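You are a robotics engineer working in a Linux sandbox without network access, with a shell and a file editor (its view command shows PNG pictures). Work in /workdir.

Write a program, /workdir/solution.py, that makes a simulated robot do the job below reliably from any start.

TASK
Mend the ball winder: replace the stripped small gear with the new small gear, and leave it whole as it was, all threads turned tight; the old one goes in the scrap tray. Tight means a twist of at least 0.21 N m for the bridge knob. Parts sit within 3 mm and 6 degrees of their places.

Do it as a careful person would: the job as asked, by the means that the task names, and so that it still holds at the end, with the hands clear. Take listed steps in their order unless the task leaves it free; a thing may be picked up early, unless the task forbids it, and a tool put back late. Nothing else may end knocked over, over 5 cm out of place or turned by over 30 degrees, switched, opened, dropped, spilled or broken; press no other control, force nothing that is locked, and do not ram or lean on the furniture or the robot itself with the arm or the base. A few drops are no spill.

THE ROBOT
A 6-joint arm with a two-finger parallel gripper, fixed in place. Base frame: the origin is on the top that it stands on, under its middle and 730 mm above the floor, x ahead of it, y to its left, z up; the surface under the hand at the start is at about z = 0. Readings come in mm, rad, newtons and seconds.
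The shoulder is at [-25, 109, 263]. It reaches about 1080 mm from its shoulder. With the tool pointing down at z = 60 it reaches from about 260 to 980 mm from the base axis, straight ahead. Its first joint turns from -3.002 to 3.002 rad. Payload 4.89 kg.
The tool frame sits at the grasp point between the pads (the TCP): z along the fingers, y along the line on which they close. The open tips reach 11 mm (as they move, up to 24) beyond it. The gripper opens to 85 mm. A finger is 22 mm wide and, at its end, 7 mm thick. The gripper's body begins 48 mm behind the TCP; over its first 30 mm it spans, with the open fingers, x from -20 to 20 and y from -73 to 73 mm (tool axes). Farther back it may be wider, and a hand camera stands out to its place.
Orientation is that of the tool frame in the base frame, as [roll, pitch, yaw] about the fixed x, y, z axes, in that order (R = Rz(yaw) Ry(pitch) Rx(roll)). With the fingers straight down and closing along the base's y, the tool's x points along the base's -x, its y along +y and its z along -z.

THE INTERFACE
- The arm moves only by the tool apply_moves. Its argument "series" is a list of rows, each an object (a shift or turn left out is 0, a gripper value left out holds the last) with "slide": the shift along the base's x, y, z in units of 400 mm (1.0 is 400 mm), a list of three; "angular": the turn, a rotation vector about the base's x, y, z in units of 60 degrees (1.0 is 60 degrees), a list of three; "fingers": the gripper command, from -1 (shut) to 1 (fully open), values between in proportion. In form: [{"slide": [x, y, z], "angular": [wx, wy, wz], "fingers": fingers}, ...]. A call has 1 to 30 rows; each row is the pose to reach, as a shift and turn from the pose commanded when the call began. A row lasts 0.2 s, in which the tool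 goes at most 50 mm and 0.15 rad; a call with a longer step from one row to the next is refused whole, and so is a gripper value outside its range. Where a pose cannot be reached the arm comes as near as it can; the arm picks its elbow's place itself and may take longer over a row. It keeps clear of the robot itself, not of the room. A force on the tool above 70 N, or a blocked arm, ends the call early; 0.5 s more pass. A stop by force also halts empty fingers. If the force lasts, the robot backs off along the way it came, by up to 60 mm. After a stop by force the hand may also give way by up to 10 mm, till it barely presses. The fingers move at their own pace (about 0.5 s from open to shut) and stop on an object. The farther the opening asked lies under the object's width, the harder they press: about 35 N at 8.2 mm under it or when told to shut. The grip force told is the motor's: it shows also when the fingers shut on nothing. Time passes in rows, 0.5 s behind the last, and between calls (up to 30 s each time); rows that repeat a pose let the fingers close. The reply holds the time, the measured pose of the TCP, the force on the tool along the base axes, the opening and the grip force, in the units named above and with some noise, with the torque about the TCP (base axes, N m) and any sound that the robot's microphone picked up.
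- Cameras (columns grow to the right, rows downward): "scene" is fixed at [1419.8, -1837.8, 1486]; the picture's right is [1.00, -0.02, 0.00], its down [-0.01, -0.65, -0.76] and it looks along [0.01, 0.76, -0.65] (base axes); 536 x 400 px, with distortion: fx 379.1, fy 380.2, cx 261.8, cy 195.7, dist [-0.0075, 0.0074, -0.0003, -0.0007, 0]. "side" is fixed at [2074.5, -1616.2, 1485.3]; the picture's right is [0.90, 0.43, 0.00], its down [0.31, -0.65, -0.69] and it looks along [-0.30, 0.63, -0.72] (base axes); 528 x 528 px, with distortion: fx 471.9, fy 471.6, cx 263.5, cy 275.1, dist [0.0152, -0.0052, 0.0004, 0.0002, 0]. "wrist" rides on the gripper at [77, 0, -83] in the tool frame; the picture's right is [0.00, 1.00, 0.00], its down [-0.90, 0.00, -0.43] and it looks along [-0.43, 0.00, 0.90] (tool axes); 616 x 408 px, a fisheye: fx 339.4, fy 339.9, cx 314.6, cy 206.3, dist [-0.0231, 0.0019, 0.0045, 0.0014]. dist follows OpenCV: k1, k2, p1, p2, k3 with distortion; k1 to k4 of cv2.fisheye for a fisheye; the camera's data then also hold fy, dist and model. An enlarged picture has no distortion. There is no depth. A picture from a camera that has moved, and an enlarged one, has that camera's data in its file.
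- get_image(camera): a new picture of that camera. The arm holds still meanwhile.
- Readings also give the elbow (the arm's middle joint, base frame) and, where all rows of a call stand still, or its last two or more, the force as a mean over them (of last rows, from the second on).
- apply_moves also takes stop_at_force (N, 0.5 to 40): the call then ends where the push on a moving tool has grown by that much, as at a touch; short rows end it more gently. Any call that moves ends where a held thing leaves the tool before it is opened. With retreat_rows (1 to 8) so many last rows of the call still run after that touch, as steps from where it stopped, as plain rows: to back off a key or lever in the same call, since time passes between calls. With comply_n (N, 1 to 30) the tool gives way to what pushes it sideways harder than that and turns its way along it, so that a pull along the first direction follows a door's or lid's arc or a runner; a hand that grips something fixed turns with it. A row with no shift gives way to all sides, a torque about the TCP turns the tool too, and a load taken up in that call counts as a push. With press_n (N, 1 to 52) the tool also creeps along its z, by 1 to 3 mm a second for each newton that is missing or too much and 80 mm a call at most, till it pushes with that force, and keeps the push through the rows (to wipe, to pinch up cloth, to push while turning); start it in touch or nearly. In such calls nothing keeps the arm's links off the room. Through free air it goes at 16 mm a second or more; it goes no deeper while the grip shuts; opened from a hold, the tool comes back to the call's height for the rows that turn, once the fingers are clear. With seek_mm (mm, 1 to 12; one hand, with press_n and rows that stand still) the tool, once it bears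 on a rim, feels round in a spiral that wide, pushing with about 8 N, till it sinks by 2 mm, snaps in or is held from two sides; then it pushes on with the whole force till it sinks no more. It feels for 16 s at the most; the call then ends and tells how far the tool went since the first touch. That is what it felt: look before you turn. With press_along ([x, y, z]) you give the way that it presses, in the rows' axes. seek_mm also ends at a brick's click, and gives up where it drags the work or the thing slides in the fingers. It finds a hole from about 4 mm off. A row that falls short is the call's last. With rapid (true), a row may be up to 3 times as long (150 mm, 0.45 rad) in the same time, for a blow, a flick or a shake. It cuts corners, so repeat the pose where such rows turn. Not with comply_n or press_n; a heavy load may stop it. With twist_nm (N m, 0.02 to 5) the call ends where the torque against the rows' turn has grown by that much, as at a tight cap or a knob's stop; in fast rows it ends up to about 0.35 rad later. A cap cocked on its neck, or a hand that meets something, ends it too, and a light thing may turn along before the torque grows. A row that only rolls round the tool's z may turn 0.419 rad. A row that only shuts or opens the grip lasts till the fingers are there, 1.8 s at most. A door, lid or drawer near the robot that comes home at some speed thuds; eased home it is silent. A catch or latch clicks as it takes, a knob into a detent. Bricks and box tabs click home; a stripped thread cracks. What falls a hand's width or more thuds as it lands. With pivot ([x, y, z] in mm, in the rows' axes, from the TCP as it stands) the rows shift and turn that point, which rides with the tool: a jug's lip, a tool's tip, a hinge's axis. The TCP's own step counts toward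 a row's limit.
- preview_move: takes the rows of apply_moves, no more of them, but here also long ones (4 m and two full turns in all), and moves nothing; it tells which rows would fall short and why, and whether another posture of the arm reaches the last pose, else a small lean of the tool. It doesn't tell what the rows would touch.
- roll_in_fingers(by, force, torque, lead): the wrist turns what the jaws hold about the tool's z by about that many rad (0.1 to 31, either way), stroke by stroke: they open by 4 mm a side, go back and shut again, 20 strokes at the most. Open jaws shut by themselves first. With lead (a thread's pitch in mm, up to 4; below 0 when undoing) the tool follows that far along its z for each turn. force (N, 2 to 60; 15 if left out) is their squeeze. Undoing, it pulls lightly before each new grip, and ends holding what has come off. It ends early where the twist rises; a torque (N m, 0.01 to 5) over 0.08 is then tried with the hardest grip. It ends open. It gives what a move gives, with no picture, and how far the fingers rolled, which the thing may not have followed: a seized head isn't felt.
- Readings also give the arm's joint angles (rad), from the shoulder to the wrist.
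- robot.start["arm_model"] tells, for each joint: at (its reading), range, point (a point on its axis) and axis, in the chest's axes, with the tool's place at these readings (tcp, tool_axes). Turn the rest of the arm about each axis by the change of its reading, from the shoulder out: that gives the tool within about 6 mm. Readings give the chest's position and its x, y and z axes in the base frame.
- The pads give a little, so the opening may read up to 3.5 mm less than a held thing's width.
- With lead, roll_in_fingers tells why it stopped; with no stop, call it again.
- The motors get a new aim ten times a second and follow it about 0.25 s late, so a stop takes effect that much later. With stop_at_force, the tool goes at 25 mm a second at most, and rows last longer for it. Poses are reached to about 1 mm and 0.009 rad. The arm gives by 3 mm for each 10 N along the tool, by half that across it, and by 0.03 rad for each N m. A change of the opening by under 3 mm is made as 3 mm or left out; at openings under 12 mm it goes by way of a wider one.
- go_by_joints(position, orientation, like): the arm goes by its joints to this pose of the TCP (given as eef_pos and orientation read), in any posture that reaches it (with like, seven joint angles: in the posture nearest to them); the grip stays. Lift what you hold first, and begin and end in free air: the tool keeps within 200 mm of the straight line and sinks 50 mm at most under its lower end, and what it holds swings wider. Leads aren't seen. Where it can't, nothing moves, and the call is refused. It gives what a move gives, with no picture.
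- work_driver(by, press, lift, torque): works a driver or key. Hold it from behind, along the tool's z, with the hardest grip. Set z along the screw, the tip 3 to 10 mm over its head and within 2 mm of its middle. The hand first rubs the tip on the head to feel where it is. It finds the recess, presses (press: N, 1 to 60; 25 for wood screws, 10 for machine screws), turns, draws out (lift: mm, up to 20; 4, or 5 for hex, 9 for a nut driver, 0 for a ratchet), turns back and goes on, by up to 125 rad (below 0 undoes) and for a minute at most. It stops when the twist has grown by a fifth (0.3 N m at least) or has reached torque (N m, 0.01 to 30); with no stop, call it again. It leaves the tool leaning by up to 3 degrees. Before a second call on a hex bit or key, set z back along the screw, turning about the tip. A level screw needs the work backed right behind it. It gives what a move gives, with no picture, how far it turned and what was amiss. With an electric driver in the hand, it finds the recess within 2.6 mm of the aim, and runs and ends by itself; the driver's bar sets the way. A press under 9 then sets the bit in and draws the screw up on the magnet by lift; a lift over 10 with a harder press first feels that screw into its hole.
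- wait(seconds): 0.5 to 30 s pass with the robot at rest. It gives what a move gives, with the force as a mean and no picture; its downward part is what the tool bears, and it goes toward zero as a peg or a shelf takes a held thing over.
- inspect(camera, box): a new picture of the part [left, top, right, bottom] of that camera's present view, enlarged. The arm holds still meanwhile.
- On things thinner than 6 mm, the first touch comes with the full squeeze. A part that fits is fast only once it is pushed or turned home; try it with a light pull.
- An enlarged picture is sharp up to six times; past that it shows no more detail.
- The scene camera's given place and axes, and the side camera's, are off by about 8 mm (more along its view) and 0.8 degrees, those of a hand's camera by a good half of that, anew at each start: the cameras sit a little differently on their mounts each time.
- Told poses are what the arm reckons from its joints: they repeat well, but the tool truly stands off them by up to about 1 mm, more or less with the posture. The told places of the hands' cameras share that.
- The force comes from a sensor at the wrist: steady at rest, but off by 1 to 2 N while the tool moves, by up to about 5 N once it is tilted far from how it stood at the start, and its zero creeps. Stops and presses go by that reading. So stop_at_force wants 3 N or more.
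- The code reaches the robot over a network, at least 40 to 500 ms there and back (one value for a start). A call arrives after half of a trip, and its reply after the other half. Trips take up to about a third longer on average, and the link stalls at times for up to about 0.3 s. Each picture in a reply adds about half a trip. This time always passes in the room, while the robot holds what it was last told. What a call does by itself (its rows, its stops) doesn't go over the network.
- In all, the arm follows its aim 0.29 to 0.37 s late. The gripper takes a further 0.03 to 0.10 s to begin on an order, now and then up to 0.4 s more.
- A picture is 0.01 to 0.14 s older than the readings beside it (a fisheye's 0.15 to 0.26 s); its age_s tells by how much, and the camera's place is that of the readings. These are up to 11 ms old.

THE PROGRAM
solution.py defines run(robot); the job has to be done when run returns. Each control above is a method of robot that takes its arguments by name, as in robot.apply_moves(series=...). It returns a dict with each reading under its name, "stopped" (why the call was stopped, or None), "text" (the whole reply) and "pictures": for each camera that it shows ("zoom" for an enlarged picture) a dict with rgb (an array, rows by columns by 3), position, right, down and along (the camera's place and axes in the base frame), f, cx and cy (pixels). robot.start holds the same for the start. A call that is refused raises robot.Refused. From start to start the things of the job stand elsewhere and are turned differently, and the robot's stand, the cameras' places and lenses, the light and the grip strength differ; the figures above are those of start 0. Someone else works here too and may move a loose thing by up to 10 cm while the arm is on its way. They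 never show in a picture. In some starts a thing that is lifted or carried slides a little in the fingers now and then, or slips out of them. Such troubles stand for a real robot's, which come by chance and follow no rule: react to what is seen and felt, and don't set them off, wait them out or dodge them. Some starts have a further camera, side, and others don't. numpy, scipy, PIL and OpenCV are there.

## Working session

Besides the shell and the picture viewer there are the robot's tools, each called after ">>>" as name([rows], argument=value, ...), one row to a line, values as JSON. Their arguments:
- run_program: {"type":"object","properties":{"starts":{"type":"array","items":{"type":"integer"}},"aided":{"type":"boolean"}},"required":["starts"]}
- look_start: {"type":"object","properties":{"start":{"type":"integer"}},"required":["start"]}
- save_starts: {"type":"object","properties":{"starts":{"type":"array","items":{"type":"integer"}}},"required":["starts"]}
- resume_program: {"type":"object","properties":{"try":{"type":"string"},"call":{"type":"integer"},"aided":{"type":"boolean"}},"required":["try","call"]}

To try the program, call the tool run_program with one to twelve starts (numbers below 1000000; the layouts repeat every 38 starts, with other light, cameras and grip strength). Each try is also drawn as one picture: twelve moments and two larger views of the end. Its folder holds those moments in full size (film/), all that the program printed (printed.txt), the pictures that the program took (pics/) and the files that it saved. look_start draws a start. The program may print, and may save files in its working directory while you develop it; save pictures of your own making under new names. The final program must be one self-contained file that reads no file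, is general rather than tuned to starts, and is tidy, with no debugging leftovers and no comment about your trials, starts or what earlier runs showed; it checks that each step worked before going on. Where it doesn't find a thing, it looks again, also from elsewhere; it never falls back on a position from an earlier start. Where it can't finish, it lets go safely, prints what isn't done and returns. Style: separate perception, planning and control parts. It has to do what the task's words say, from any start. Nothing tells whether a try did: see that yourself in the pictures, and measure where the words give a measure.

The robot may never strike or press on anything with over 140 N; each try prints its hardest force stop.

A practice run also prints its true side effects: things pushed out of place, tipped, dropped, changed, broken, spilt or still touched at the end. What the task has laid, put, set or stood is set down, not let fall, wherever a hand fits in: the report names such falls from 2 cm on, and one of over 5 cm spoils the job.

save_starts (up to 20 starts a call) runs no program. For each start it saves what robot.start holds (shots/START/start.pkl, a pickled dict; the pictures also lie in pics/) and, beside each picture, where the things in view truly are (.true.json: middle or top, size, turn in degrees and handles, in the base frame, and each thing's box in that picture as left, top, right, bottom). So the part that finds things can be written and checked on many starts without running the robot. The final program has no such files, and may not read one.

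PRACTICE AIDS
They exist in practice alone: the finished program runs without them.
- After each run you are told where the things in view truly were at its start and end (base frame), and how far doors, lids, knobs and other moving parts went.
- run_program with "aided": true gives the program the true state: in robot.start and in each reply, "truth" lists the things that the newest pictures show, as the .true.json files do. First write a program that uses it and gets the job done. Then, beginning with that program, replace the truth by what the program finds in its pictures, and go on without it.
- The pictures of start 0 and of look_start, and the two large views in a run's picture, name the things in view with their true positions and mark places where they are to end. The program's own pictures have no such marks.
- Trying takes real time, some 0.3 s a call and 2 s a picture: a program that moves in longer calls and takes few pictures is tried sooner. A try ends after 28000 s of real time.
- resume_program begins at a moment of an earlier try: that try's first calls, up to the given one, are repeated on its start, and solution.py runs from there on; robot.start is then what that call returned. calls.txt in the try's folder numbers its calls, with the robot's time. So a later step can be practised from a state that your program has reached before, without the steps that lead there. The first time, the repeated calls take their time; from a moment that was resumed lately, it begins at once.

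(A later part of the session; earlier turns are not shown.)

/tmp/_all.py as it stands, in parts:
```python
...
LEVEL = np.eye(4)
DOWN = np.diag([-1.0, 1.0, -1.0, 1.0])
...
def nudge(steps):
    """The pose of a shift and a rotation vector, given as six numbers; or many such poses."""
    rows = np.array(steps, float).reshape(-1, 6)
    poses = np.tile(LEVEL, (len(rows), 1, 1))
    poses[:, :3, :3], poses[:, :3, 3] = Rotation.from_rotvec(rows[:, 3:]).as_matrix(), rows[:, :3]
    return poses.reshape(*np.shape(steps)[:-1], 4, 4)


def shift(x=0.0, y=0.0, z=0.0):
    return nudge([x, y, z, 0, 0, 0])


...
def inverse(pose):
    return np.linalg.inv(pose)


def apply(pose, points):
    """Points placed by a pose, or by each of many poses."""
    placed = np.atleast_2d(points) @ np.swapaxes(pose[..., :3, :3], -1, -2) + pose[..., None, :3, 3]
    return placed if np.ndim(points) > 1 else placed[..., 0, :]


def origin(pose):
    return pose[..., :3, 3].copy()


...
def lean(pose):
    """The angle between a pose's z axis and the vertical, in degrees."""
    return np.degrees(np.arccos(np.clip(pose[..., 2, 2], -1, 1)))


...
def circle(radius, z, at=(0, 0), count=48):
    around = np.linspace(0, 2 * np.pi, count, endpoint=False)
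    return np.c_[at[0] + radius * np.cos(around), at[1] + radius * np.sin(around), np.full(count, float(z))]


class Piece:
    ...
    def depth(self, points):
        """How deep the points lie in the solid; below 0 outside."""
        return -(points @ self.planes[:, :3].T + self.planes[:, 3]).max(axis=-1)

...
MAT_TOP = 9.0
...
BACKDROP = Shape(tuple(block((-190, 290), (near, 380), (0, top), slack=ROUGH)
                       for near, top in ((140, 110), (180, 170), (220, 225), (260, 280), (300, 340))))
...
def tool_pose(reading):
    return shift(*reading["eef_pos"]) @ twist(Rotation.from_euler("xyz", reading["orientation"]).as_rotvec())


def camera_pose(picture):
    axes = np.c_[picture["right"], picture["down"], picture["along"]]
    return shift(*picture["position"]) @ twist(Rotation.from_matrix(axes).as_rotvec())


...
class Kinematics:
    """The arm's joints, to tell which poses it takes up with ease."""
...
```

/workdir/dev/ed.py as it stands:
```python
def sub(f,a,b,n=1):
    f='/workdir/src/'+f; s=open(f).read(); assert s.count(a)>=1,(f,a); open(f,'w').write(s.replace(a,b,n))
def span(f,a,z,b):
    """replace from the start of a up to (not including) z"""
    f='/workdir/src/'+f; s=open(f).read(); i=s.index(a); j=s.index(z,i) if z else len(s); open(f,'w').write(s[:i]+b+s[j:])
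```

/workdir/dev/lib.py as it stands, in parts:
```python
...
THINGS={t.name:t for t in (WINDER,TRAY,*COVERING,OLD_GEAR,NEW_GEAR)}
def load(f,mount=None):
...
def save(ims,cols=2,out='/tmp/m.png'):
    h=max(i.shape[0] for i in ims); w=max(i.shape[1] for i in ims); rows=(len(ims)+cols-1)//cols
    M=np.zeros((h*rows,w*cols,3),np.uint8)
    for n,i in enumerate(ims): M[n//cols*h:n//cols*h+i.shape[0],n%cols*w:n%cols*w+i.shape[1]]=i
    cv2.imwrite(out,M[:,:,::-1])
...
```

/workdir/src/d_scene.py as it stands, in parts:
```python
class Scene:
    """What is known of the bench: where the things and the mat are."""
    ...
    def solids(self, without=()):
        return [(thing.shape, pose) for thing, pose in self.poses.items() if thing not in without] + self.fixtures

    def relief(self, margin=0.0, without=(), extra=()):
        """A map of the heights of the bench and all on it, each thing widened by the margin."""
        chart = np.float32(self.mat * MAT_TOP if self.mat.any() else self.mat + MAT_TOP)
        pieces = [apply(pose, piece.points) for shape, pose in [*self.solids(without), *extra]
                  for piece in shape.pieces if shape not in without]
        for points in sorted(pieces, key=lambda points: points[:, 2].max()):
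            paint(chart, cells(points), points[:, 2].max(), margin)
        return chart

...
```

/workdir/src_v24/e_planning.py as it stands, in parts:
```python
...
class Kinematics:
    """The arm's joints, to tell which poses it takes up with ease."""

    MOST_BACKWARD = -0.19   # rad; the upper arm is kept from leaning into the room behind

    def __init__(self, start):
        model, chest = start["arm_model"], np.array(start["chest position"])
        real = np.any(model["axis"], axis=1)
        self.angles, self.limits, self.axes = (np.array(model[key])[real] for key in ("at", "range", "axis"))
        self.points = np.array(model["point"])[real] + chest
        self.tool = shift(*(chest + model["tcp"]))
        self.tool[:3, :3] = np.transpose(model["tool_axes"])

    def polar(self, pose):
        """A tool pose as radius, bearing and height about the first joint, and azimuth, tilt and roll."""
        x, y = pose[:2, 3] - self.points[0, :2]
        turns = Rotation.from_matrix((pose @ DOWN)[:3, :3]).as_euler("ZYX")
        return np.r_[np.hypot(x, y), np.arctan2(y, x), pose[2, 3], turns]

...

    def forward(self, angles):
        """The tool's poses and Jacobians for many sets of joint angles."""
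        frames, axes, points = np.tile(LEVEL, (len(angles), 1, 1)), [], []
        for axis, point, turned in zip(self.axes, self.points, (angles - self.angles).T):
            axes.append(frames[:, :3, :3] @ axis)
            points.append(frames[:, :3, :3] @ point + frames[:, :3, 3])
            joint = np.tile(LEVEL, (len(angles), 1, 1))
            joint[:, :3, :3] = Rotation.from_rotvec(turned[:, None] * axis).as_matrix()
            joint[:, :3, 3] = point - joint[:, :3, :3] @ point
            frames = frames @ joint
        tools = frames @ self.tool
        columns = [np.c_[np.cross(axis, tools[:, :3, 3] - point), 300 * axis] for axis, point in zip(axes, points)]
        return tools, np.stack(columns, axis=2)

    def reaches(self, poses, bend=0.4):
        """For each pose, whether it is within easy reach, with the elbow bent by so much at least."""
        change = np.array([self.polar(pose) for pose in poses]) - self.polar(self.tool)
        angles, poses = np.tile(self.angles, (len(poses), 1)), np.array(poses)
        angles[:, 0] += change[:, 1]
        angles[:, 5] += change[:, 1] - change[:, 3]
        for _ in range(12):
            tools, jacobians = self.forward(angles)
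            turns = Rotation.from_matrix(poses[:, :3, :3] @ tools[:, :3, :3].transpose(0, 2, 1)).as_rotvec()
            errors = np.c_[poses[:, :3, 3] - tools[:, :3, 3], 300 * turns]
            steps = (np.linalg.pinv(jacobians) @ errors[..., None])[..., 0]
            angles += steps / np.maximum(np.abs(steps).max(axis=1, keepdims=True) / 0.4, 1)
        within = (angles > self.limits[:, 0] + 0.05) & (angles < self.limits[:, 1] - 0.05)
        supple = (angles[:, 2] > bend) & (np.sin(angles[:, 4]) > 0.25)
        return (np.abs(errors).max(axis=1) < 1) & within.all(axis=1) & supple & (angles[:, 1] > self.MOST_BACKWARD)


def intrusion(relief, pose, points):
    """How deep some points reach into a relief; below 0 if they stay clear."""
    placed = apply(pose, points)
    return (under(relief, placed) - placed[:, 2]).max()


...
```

```bash
cd /workdir; cat dev/plantest.py; python3 - <<'E'
exec(open('/workdir/dev/lib.py').read())
s=pickle.load(open('shots/0/start.pkl','rb'))
print({k:(v if k!='pictures' and k!='text' else '...') for k,v in s.items()})
k=Kinematics(s); print(k.points,k.axes,k.angles,k.limits,k.tool,sep='\n')
E
grep -h TROUBLE runs/025*/log.txt | cut -c1-220; cat dev/scatter.py | head -70
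```

```text
exec(open('/workdir/dev/lib.py').read())
import json
ims=[]
for n in range(38):
    T={}
    for f in glob.glob(f'shots/{n}/pics/*.true.json'):
        d=json.load(open(f))
        for t in (d if isinstance(d,list) else d.get('things',d)): T.setdefault(t['name'],t)
    st=pickle.load(open(f'shots/{n}/start.pkl','rb')); sc=Scene(); pl=Planner(st,sc)
    lo=[p is not None for p in pl.lookouts()]
    c=T['winding cone']['centre']; W=shift(c[0],c[1],9)@turn('z',90); sc.put(WINDER,W); sc.fixtures=[(BACKDROP,W)]
    for p in (*COVERING,OLD_GEAR): sc.put(p,sc.home(p))
    paint(sc.mat,cells(apply(W,[(x,y,0) for x in (-388,488) for y in (-208,118)])),1)
    g=T['new small gear']['centre']; sc.put(NEW_GEAR,shift(g[0],g[1],9)@turn('z',90))
    t=T.get('scrap tray') or T.get('winder scrap') or dict(top=[c[0]+105,c[1]+340],yaw=90); q=t.get('centre') or t['top']; sc.put(TRAY,shift(q[0],q[1],9)@turn('z',t['yaw']))
    t0=time.time(); out=[]
    try:
        for p in COVERING:
            spot=pl.parking(p,inverse(p.grasp))
            load_=np.vstack([hand(round(p.width)).skin,apply(inverse(p.grasp),p.shape.skin)])
            a=raised(sc.home(p),p.tips[0]+12-p.home[2,3])@p.grasp
            del sc.poses[p]
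            path=pl.route(a,raised(spot,15)@p.grasp,load_)
            pass
            sc.put(p,spot)
        out.append(round(heading(pl.place_in_tray(OLD_GEAR,inverse(OLD_GEAR.grasp)))-90)); out.append(round(heading(pl.grasp(NEW_GEAR)@DOWN)+90))
    except Trouble as e: out.append(e)
    print(n,sum(lo),[p is not None for p in pl.overviews()+pl.sides()].count(False),'%.1fs'%(time.time()-t0),out)
    R=sc.relief()[530:1000,530:770].T; ims.append(label(cv2.applyColorMap(np.uint8(np.clip(np.sqrt(R)*22,0,255)),cv2.COLORMAP_VIRIDIS)[:,:,::-1],str(n)))
save(ims[20:36],4)
{'stopped': None, 'text': '...', 'clock': 0.0, 'eef_pos': [400.5, 434.4, 351.2], 'orientation': [3.141, 0.002, 3.138], 'ft_force': [0.0, 0.0, 0.0], 'torque': [0.0, 0.0, 0.0], 'width': 85.1, 'gripper_force': 0.0, 'joint angles': [0.661, 0.127, 0.0, 1.679, 1.806, 1.571, 0.665], 'elbow': [97.8, 38.9, 685.0], 'chest position': [0.1, 0.1, 263.1], 'chest axes': [[1.0, -0.0002, 0.0], [0.0002, 1.0, 0.0], [0.0, 0.0, 1.0]], 'pictures': '...', 'arm_model': {'at': [0.66148, 0.12776, 0.0, 1.67831, 1.80659, 1.57149, 0.66514], 'range': [[-2.96706, 2.96706], [-1.65806, 1.95477], [0.0, 0.0], [0.03491, 2.86234], [-1.15192, 4.76475], [-2.96706, 2.96706], [-3.05433, 3.05433]], 'point': [[60.0, 0.0, 0.0], [-24.8, 108.9, 0.0], [-24.8, 108.9, 0.0], [98.4, 38.8, 421.6], [399.2, 272.9, 330.2], [321.2, 373.2, 330.2], [400.2, 434.6, 230.3]], 'axis': [[0.0, 0.0, 1.0], [-0.6143, 0.7891, 0.0], [0.0, 0.0, 0.0], [-0.6143, 0.7891, 0.0], [0.6143, -0.7891, 0.0], [-0.7891, -0.6143, -0.0005], [0.0009, -0.0003, -1.0]], 'slides': [False, False, False, False, False, False, False], 'tcp': [400.3, 434.5, 88.2], 'tool_axes': [[-1.0, 0.0036, -0.0009], [0.0036, 1.0, -0.0003], [0.0009, -0.0003, -1.0]]}}
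[[ 60.1   0.1 263.1]
 [-24.7 109.  263.1]
 [ 98.5  38.9 684.7]
 [399.3 273.  593.3]
 [321.3 373.3 593.3]
 [400.3 434.7 493.4]]
[[ 0.    0.    1.  ]
 [-0.61  0.79  0.  ]
 [-0.61  0.79  0.  ]
 [ 0.61 -0.79  0.  ]
 [-0.79 -0.61 -0.  ]
 [ 0.   -0.   -1.  ]]
[0.66 0.13 1.68 1.81 1.57 0.67]
[[-2.97  2.97]
 [-1.66  1.95]
 [ 0.03  2.86]
 [-1.15  4.76]
 [-2.97  2.97]
 [-3.05  3.05]]
[[ -1.    0.    0.  400.4]
 [  0.    1.   -0.  434.6]
 [ -0.   -0.   -1.  351.3]
 [  0.    0.    0.    1. ]]
[106 187s] TROUBLE the hand met something on its way <- _run_code/<module>/run/run/scatter/travel
[171 326s] TROUBLE the hand met something on its way <- _run_code/<module>/run/run/scatter/travel
[284 554s] TROUBLE stopped in row 25: the force on the tool passed its limit at 70 N (the readings are from after the stop); the commanded pose is now the measured one <- run/run/scatter/travel/creep/run
[285 555s] TROUBLE stopped in row 1: the force on the tool passed its limit at 70 N (the readings are from after the stop); the commanded pose is now the measured one <- <module>/run/run/scatter/grip/run
[83 147s] TROUBLE the hand met something on its way <- _run_code/<module>/run/run/scatter/travel
[102 179s] TROUBLE the arm fell short <- <module>/run/run/scatter/follow/run
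[104 182s] TROUBLE the arm fell short <- <module>/run/run/scatter/follow/run
[76 142s] TROUBLE the hand met something on its way <- _run_code/<module>/run/run/scatter/travel
[162 315s] TROUBLE the arm finds no way there <- <module>/run/run/scatter/travel/route
[268 560s] TROUBLE the hand does not get round it <- run/run/scatter/take/reach_for
[300 612s] TROUBLE the hand does not get round it <- run/run/scatter/take/reach_for
[85 149s] TROUBLE stopped in row 15: the force on the tool passed its limit at 70 N (the readings are from after the stop); the commanded pose is now the measured one <- run/run/scatter/travel/creep/run
[259 491s] TROUBLE the hand met something on its way <- <module>/run/run/scatter/tour/travel
[295 556s] TROUBLE the hand met something on its way <- _run_code/<module>/run/run/scatter/travel
[314 586s] TROUBLE the arm fell short <- <module>/run/run/scatter/follow/run

def scatter(m):
    m.survey()
    rng = np.random.default_rng(int(abs(m.scene.poses[NEW_GEAR][0, 3]) * 10))
    for part in (*COVERING, OLD_GEAR, NEW_GEAR):
        try:
            m.take(part)
            place = m.planner.parking(part, m.held) if part is not NEW_GEAR else m.arm.pose @ m.held
            az = heading(m.scene.poses[WINDER]) + FRONT
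            if part is BRIDGE:
                m.park(); continue
            for _ in range(30):
                tool = facing(az + rng.uniform(-60, 60), 60) if part not in (PLATTER, OLD_GEAR, NEW_GEAR) else facing(az + rng.uniform(-100, 100), -45)
                pts = apply(tool @ m.held, part.shape.skin)
                low = min(pts[:, 2].min(), apply(tool, hand(part.opening).skin)[:, 2].min())
                mid = apply(tool @ m.held, part.shape.middle)
                tool = shift(place[0, 3] - mid[0], place[1, 3] - mid[1], MAT_TOP + 18 - low) @ tool
                if m.planner.arm.reaches([tool, raised(tool, 80)]).all(): break
            m.travel(tool)
            m.arm.creep(raised(tool, -14), 4)
            m.scene.put(part, m.arm.pose @ m.held); m.part = None
            m.arm.grip(85)
            m.arm.follow([standoff(m.arm.pose)], CAREFUL / 2)
            near = origin(m.scene.poses[part]) * [1, 1, 0] + 20 * UP
            for k, pose in enumerate([m.planner.viewpoint(near, 280), m.planner.viewpoint(near, 200, (70, 50), (30, 15)), m.planner.viewpoint(near, 200, (-70, -50), (30, 15)), m.planner.viewpoint(near, 200, (0,), (60, 50))]):
                for v in m.tour([pose]):
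                    L = [t for t in D.truth if t['name'] == NAMES[part]]
                    if L:
                        t = min(L, key=lambda t: np.linalg.norm(near - t['centre']))
                        log('LANDED', D.last, part.name, t['centre'], t['yaw'], t['tilt'])
                        m.scene.put(part, shift(*t['centre'][:2], MAT_TOP))
                        if k: m.eyes.zoom(v, part.shape, m.scene.poses[part])
        except Trouble as t:
            print(part.name, t); m.part = None
            m.arm.grip(85); m.arm.follow([raised(m.arm.pose, 100)], CAREFUL)
    for v in m.tour(m.planner.overviews()): log('END', D.last)
Mender.mend = scatter
```

```bash
cd /workdir; python3 - <<'E'
exec(open('dev/ed.py').read())
span('e_planning.py','    def forward(self, angles):','def intrusion(','''    def forward(self, angles):
        """For many sets of joint angles: the tool's poses, the Jacobians, and a point on each joint's axis."""
        frames, axes, points = np.tile(LEVEL, (len(angles), 1, 1)), [], []
        for axis, point, turned in zip(self.axes, self.points, (angles - self.angles).T):
            axes.append(frames[:, :3, :3] @ axis)
            points.append(apply(frames, point))
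            frames = frames @ shift(*point) @ nudge(np.outer(turned, [0, 0, 0, *axis])) @ shift(*-point)
        tools = frames @ self.tool
        columns = [np.c_[np.cross(axis, origin(tools) - point), 300 * axis] for axis, point in zip(axes, points)]
        return tools, np.stack(columns, axis=2), points

    def solve(self, poses, bend):
        """For each pose: whether it is within easy reach, the elbow bent by so much; and points along the links."""
        change = np.array([self.polar(pose) for pose in poses]) - self.polar(self.tool)
        angles, poses = np.tile(self.angles, (len(poses), 1)), np.array(poses)
        angles[:, 0] += change[:, 1]
        angles[:, 5] += change[:, 1] - change[:, 3]
        for _ in range(12):
            tools, jacobians, joints = self.forward(angles)
            turns = Rotation.from_matrix(poses[:, :3, :3] @ tools[:, :3, :3].transpose(0, 2, 1)).as_rotvec()
            errors = np.c_[origin(poses) - origin(tools), 300 * turns]
            steps = (np.linalg.pinv(jacobians) @ errors[..., None])[..., 0]
            angles += steps / np.maximum(np.abs(steps).max(axis=1, keepdims=True) / 0.4, 1)
        inside = ((angles > self.limits[:, 0] + 0.05) & (angles < self.limits[:, 1] - 0.05)).all(axis=1)
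        supple = (angles[:, 2] > bend) & (np.sin(angles[:, 4]) > 0.25) & (angles[:, 1] > self.MOST_BACKWARD)
        chain = [*joints[2:5], apply(poses, self.WRIST)]
        links = np.concatenate([np.linspace(*link, 8, axis=1) for link in zip(chain, chain[1:])], axis=1)
        return (np.abs(errors).max(axis=1) < 1) & inside & supple, links


''')
sub('e_planning.py','''from leaning into the room behind
''','''from leaning into the room behind
    WRIST = (0, 0, -242)    # where the last two axes meet, in the tool frame
''')
sub('d_scene.py','''    def relief(self''','''    def room(self, points):
        """How far, at least, some points are from the mat and from all things."""
        gaps = [-piece.depth(apply(inverse(pose), points)) for shape, pose in self.solids() for piece in shape.pieces]
        return np.min([points[..., 2] - MAT_TOP, *gaps], axis=0)

    def relief(self''')
E
cat > /tmp/w.py <<'E'
exec(open('/workdir/dev/lib.py').read())
import re
for run in sorted(glob.glob('runs/02[34]_*')):
    n=int(run.split('start')[1]); k=Kinematics(pickle.load(open(f'shots/{n}/start.pkl','rb')))
    out=[]
    for f in sorted(glob.glob(run+'/v_*.pk'))[7:]:
        d=pickle.load(open(f,'rb'))
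        if not d['fisheye']: continue
        sc=Scene(); sc.poses={THINGS[n]:p for n,p in d['poses'].items()}; sc.fixtures=[(BACKDROP,p) for p in d['fixtures']]
        ok,L=k.solve([d['tool']],0.1); r=sc.room(L[0]); out.append((round(r.min()),f[-7:-3],int(r.argmin()),int(lean(d['tool']@DOWN)),bool(ok[0])))
    print(run[5:],sorted(out)[:5])
E
python3 /tmp/w.py; for r in 025_start3 025_start4 025_start6 025_start9; do grep -B1 'TROUBLE \(the hand met\|stopped\)' runs/$r/log.txt | grep '  \. ' | cut -c1-150 | sed "s/^/$r/"; done; head -c 600 runs/025_start3/calls.txt
```

```text
023_start1 []
023_start21 [(98, '0486', 15, 0, True), (100, '0554', 12, 0, True), (117, '0028', 11, 0, True), (117, '0089', 19, 0, True), (117, '0491', 18, 0, True)]
023_start3 [(98, '0308', 19, 0, True), (98, '0495', 17, 0, True), (102, '0419', 14, 0, True), (108, '0416', 15, 0, True), (109, '0424', 15, 0, True)]
023_start4 [(98, '0309', 13, 0, True), (99, '0487', 15, 0, True), (115, '0250', 20, 0, True), (116, '0089', 14, 0, True), (116, '0492', 19, 0, True)]
023_start5 [(97, '0309', 15, 0, True), (97, '0487', 15, 0, True), (115, '0250', 15, 0, True), (116, '0492', 19, 0, True), (117, '0089', 19, 0, True)]
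023_start6 [(98, '0487', 15, 0, True), (99, '0308', 18, 0, True), (116, '0089', 22, 0, True), (116, '0250', 15, 0, True), (116, '0313', 15, 0, True)]
023_start7 [(97, '0328', 18, 0, True), (98, '0509', 15, 0, True), (115, '0270', 11, 0, True), (116, '0089', 20, 0, True), (116, '0333', 11, 0, True)]
023_start8 [(98, '0350', 15, 0, True), (98, '0596', 15, 0, True), (101, '0528', 15, 0, True), (116, '0028', 14, 0, True), (116, '0250', 18, 0, True)]
024_start0 [(143, '0068', 23, 54, True), (152, '0060', 15, 54, True), (158, '0028', 15, 0, True), (159, '0055', 15, 0, True), (160, '0048', 15, 0, True)]
024_start1 [(116, '0250', 15, 0, True), (134, '0048', 15, 0, True), (143, '0242', 18, 0, True), (146, '0227', 15, 0, True), (148, '0172', 15, 0, True)]
024_start10 [(97, '0308', 14, 0, True), (99, '0486', 15, 0, True), (116, '0089', 20, 0, True), (116, '0250', 19, 0, True), (116, '0313', 20, 0, True)]
024_start11 [(98, '0485', 15, 0, True), (101, '0553', 12, 0, True), (102, '0332', 21, 0, True), (114, '0236', 15, 0, True), (115, '0229', 15, 0, True)]
024_start12 [(97, '0334', 15, 0, True), (97, '0341', 19, 0, True), (115, '0346', 15, 0, True), (115, '0358', 15, 0, True), (115, '0366', 15, 0, True)]
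024_start13 [(98, '0308', 12, 0, True), (98, '0485', 15, 0, True), (98, '0553', 15, 0, True), (115, '0250', 11, 0, True), (116, '0028', 19, 0, True)]
024_start14 [(97, '0308', 15, 0, True), (107, '0486', 15, 0, True), (115, '0250', 20, 0, True), (116, '0491', 19, 0, True), (117, '0089', 18, 0, True)]
024_start15 [(98, '0308', 18, 0, True), (98, '0486', 15, 0, True), (115, '0250', 12, 0, True), (115, '0313', 12, 0, True), (116, '0089', 19, 0, True)]
024_start16 [(144, '0028', 13, 0, True), (152, '0060', 15, 54, True), (160, '0080', 13, 0, True), (161, '0035', 10, 0, True), (161, '0086', 15, 0, True)]
024_start17 [(98, '0486', 15, 0, True), (100, '0554', 15, 0, True), (116, '0491', 15, 0, True), (117, '0089', 14, 0, True), (118, '0028', 21, 0, True)]
024_start2 [(98, '0310', 18, 0, True), (101, '0488', 15, 0, True), (116, '0252', 13, 0, True), (116, '0315', 13, 0, True), (116, '0493', 19, 0, True)]
024_start9 [(97, '0309', 15, 0, True), (98, '0487', 20, 0, True), (115, '0250', 15, 0, True), (115, '0484', 15, 0, True), (116, '0089', 23, 0, True)]
025_start3[106 187s]     . apply 8 {'stop_at_force': 6.0} p [336.8 717.6  97.7] f [-0.5  0.  -0.6] tz -0.07 w 21.8 40.9  stopped in row 6: the force on the tool
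025_start3[171 326s]     . apply 4 {'stop_at_force': 6.0} p [371.4 701.4  60.2] f [-1.1 -1.8  1.1] tz -0.17 w 27.7 40.1  stopped in row 3: the force on the tool
025_start3[284 554s]     . apply 28 {'stop_at_force': 6.0} p [196.1 206.1  81.5] f [ 1.8 -0.1  7.9] tz -0.05 w 21.8 40.9  stopped in row 25: the force on the to
025_start3[285 555s]     . apply 3  p [197.  204.1  76.8] f [-38.8 -28.3 133.3] tz -0.07 w 30.8 0.0  stopped in row 1: the force on the tool passed its limit at
025_start4[83 147s]     . apply 28 {'stop_at_force': 6.0} p [209.1 247.8 103.8] f [ 0.   0.6 -1.7] tz -0.06 w 58.1 38.6  stopped in row 20: the force on the too
025_start6[76 142s]     . apply 16 {'stop_at_force': 6.0} p [248.3 301.7  86. ] f [ 0.9 -3.6  4.9] tz -0.09 w 58.0 45.8  stopped in row 11: the force on the too
025_start9[85 149s]     . apply 16 {'stop_at_force': 6.0} p [246.5 236.   66.7] f [-1.   2.8 -0.1] tz -0.2 w 58.0 39.9  stopped in row 15: the force on the tool
025_start9[259 491s]     . apply 8 {'stop_at_force': 6.0} p [461.9 212.5  59.5] f [-0.1 -1.1  0.2] tz -0.18 w 85.3 0.4  stopped in row 6: the force on the tool 
025_start9[295 556s]     . apply 17 {'stop_at_force': 6.0} p [244.9 251.3  76. ] f [-0.6  3.1 -0.7] tz -0.22 w 22.1 39.7  stopped in row 14: the force on the to
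1 3.2 s apply_moves
2 3.3 s get_image
3 7.7 s apply_moves
4 7.8 s get_image
5 11.3 s apply_moves
6 11.4 s get_image
7 14.9 s apply_moves
8 15.0 s get_image
9 20.1 s apply_moves
10 20.3 s get_image
11 23.6 s apply_moves
12 23.8 s get_image
13 26.7 s apply_moves
14 26.9 s get_image
15 32.0 s apply_moves
16 32.2 s get_image
17 33.8 s apply_moves
18 37.5 s apply_moves
19 37.7 s get_image
20 37.9 s inspect
21 39.4 s apply_moves
22 41.0 s apply_moves
23 44.1 s apply_moves
24 45.9 s apply_moves
25 46.1 s get_image
26 46.3 s inspect
27 50.6 s apply_moves
28 52.4 s apply_moves
29 54.2 s apply_moves
30 
```

```bash
cd /workdir; cat > /tmp/w.py <<'E'
exec(open('/workdir/dev/lib.py').read())
ims=[]
for n in (0,3,5):
    s=pickle.load(open(f'shots/{n}/start.pkl','rb')); k=Kinematics(s); ok,L=k.solve([tool_pose(s)],.1); L=L[0]
    for name,p in s['pictures'].items():
        if name=='wrist': continue
        C=camera_pose(p); loc=apply(inverse(C),L); px=loc[:,:2]/loc[:,2:]*p['f']+[p['cx'],p['cy']]
        c=px[14].astype(int); x0,y0=max(c[0]-70,0),max(c[1]-55,0); K=5
        im=cv2.resize(np.uint8(p['rgb'])[y0:y0+120,x0:x0+120],None,fx=K,fy=K,interpolation=cv2.INTER_CUBIC)
        for i in (0,7,15,23):
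            q=np.int32((px[i]-[x0,y0]+.5)*K); cv2.circle(im,tuple(q),int(72*p['f']/loc[i,2]*K),(255,0,0),1); cv2.circle(im,tuple(q),3,(255,0,0),-1)
        ims.append(im)
save(ims[:4],2)
E
python3 /tmp/w.py
```

```text
(no output)
```

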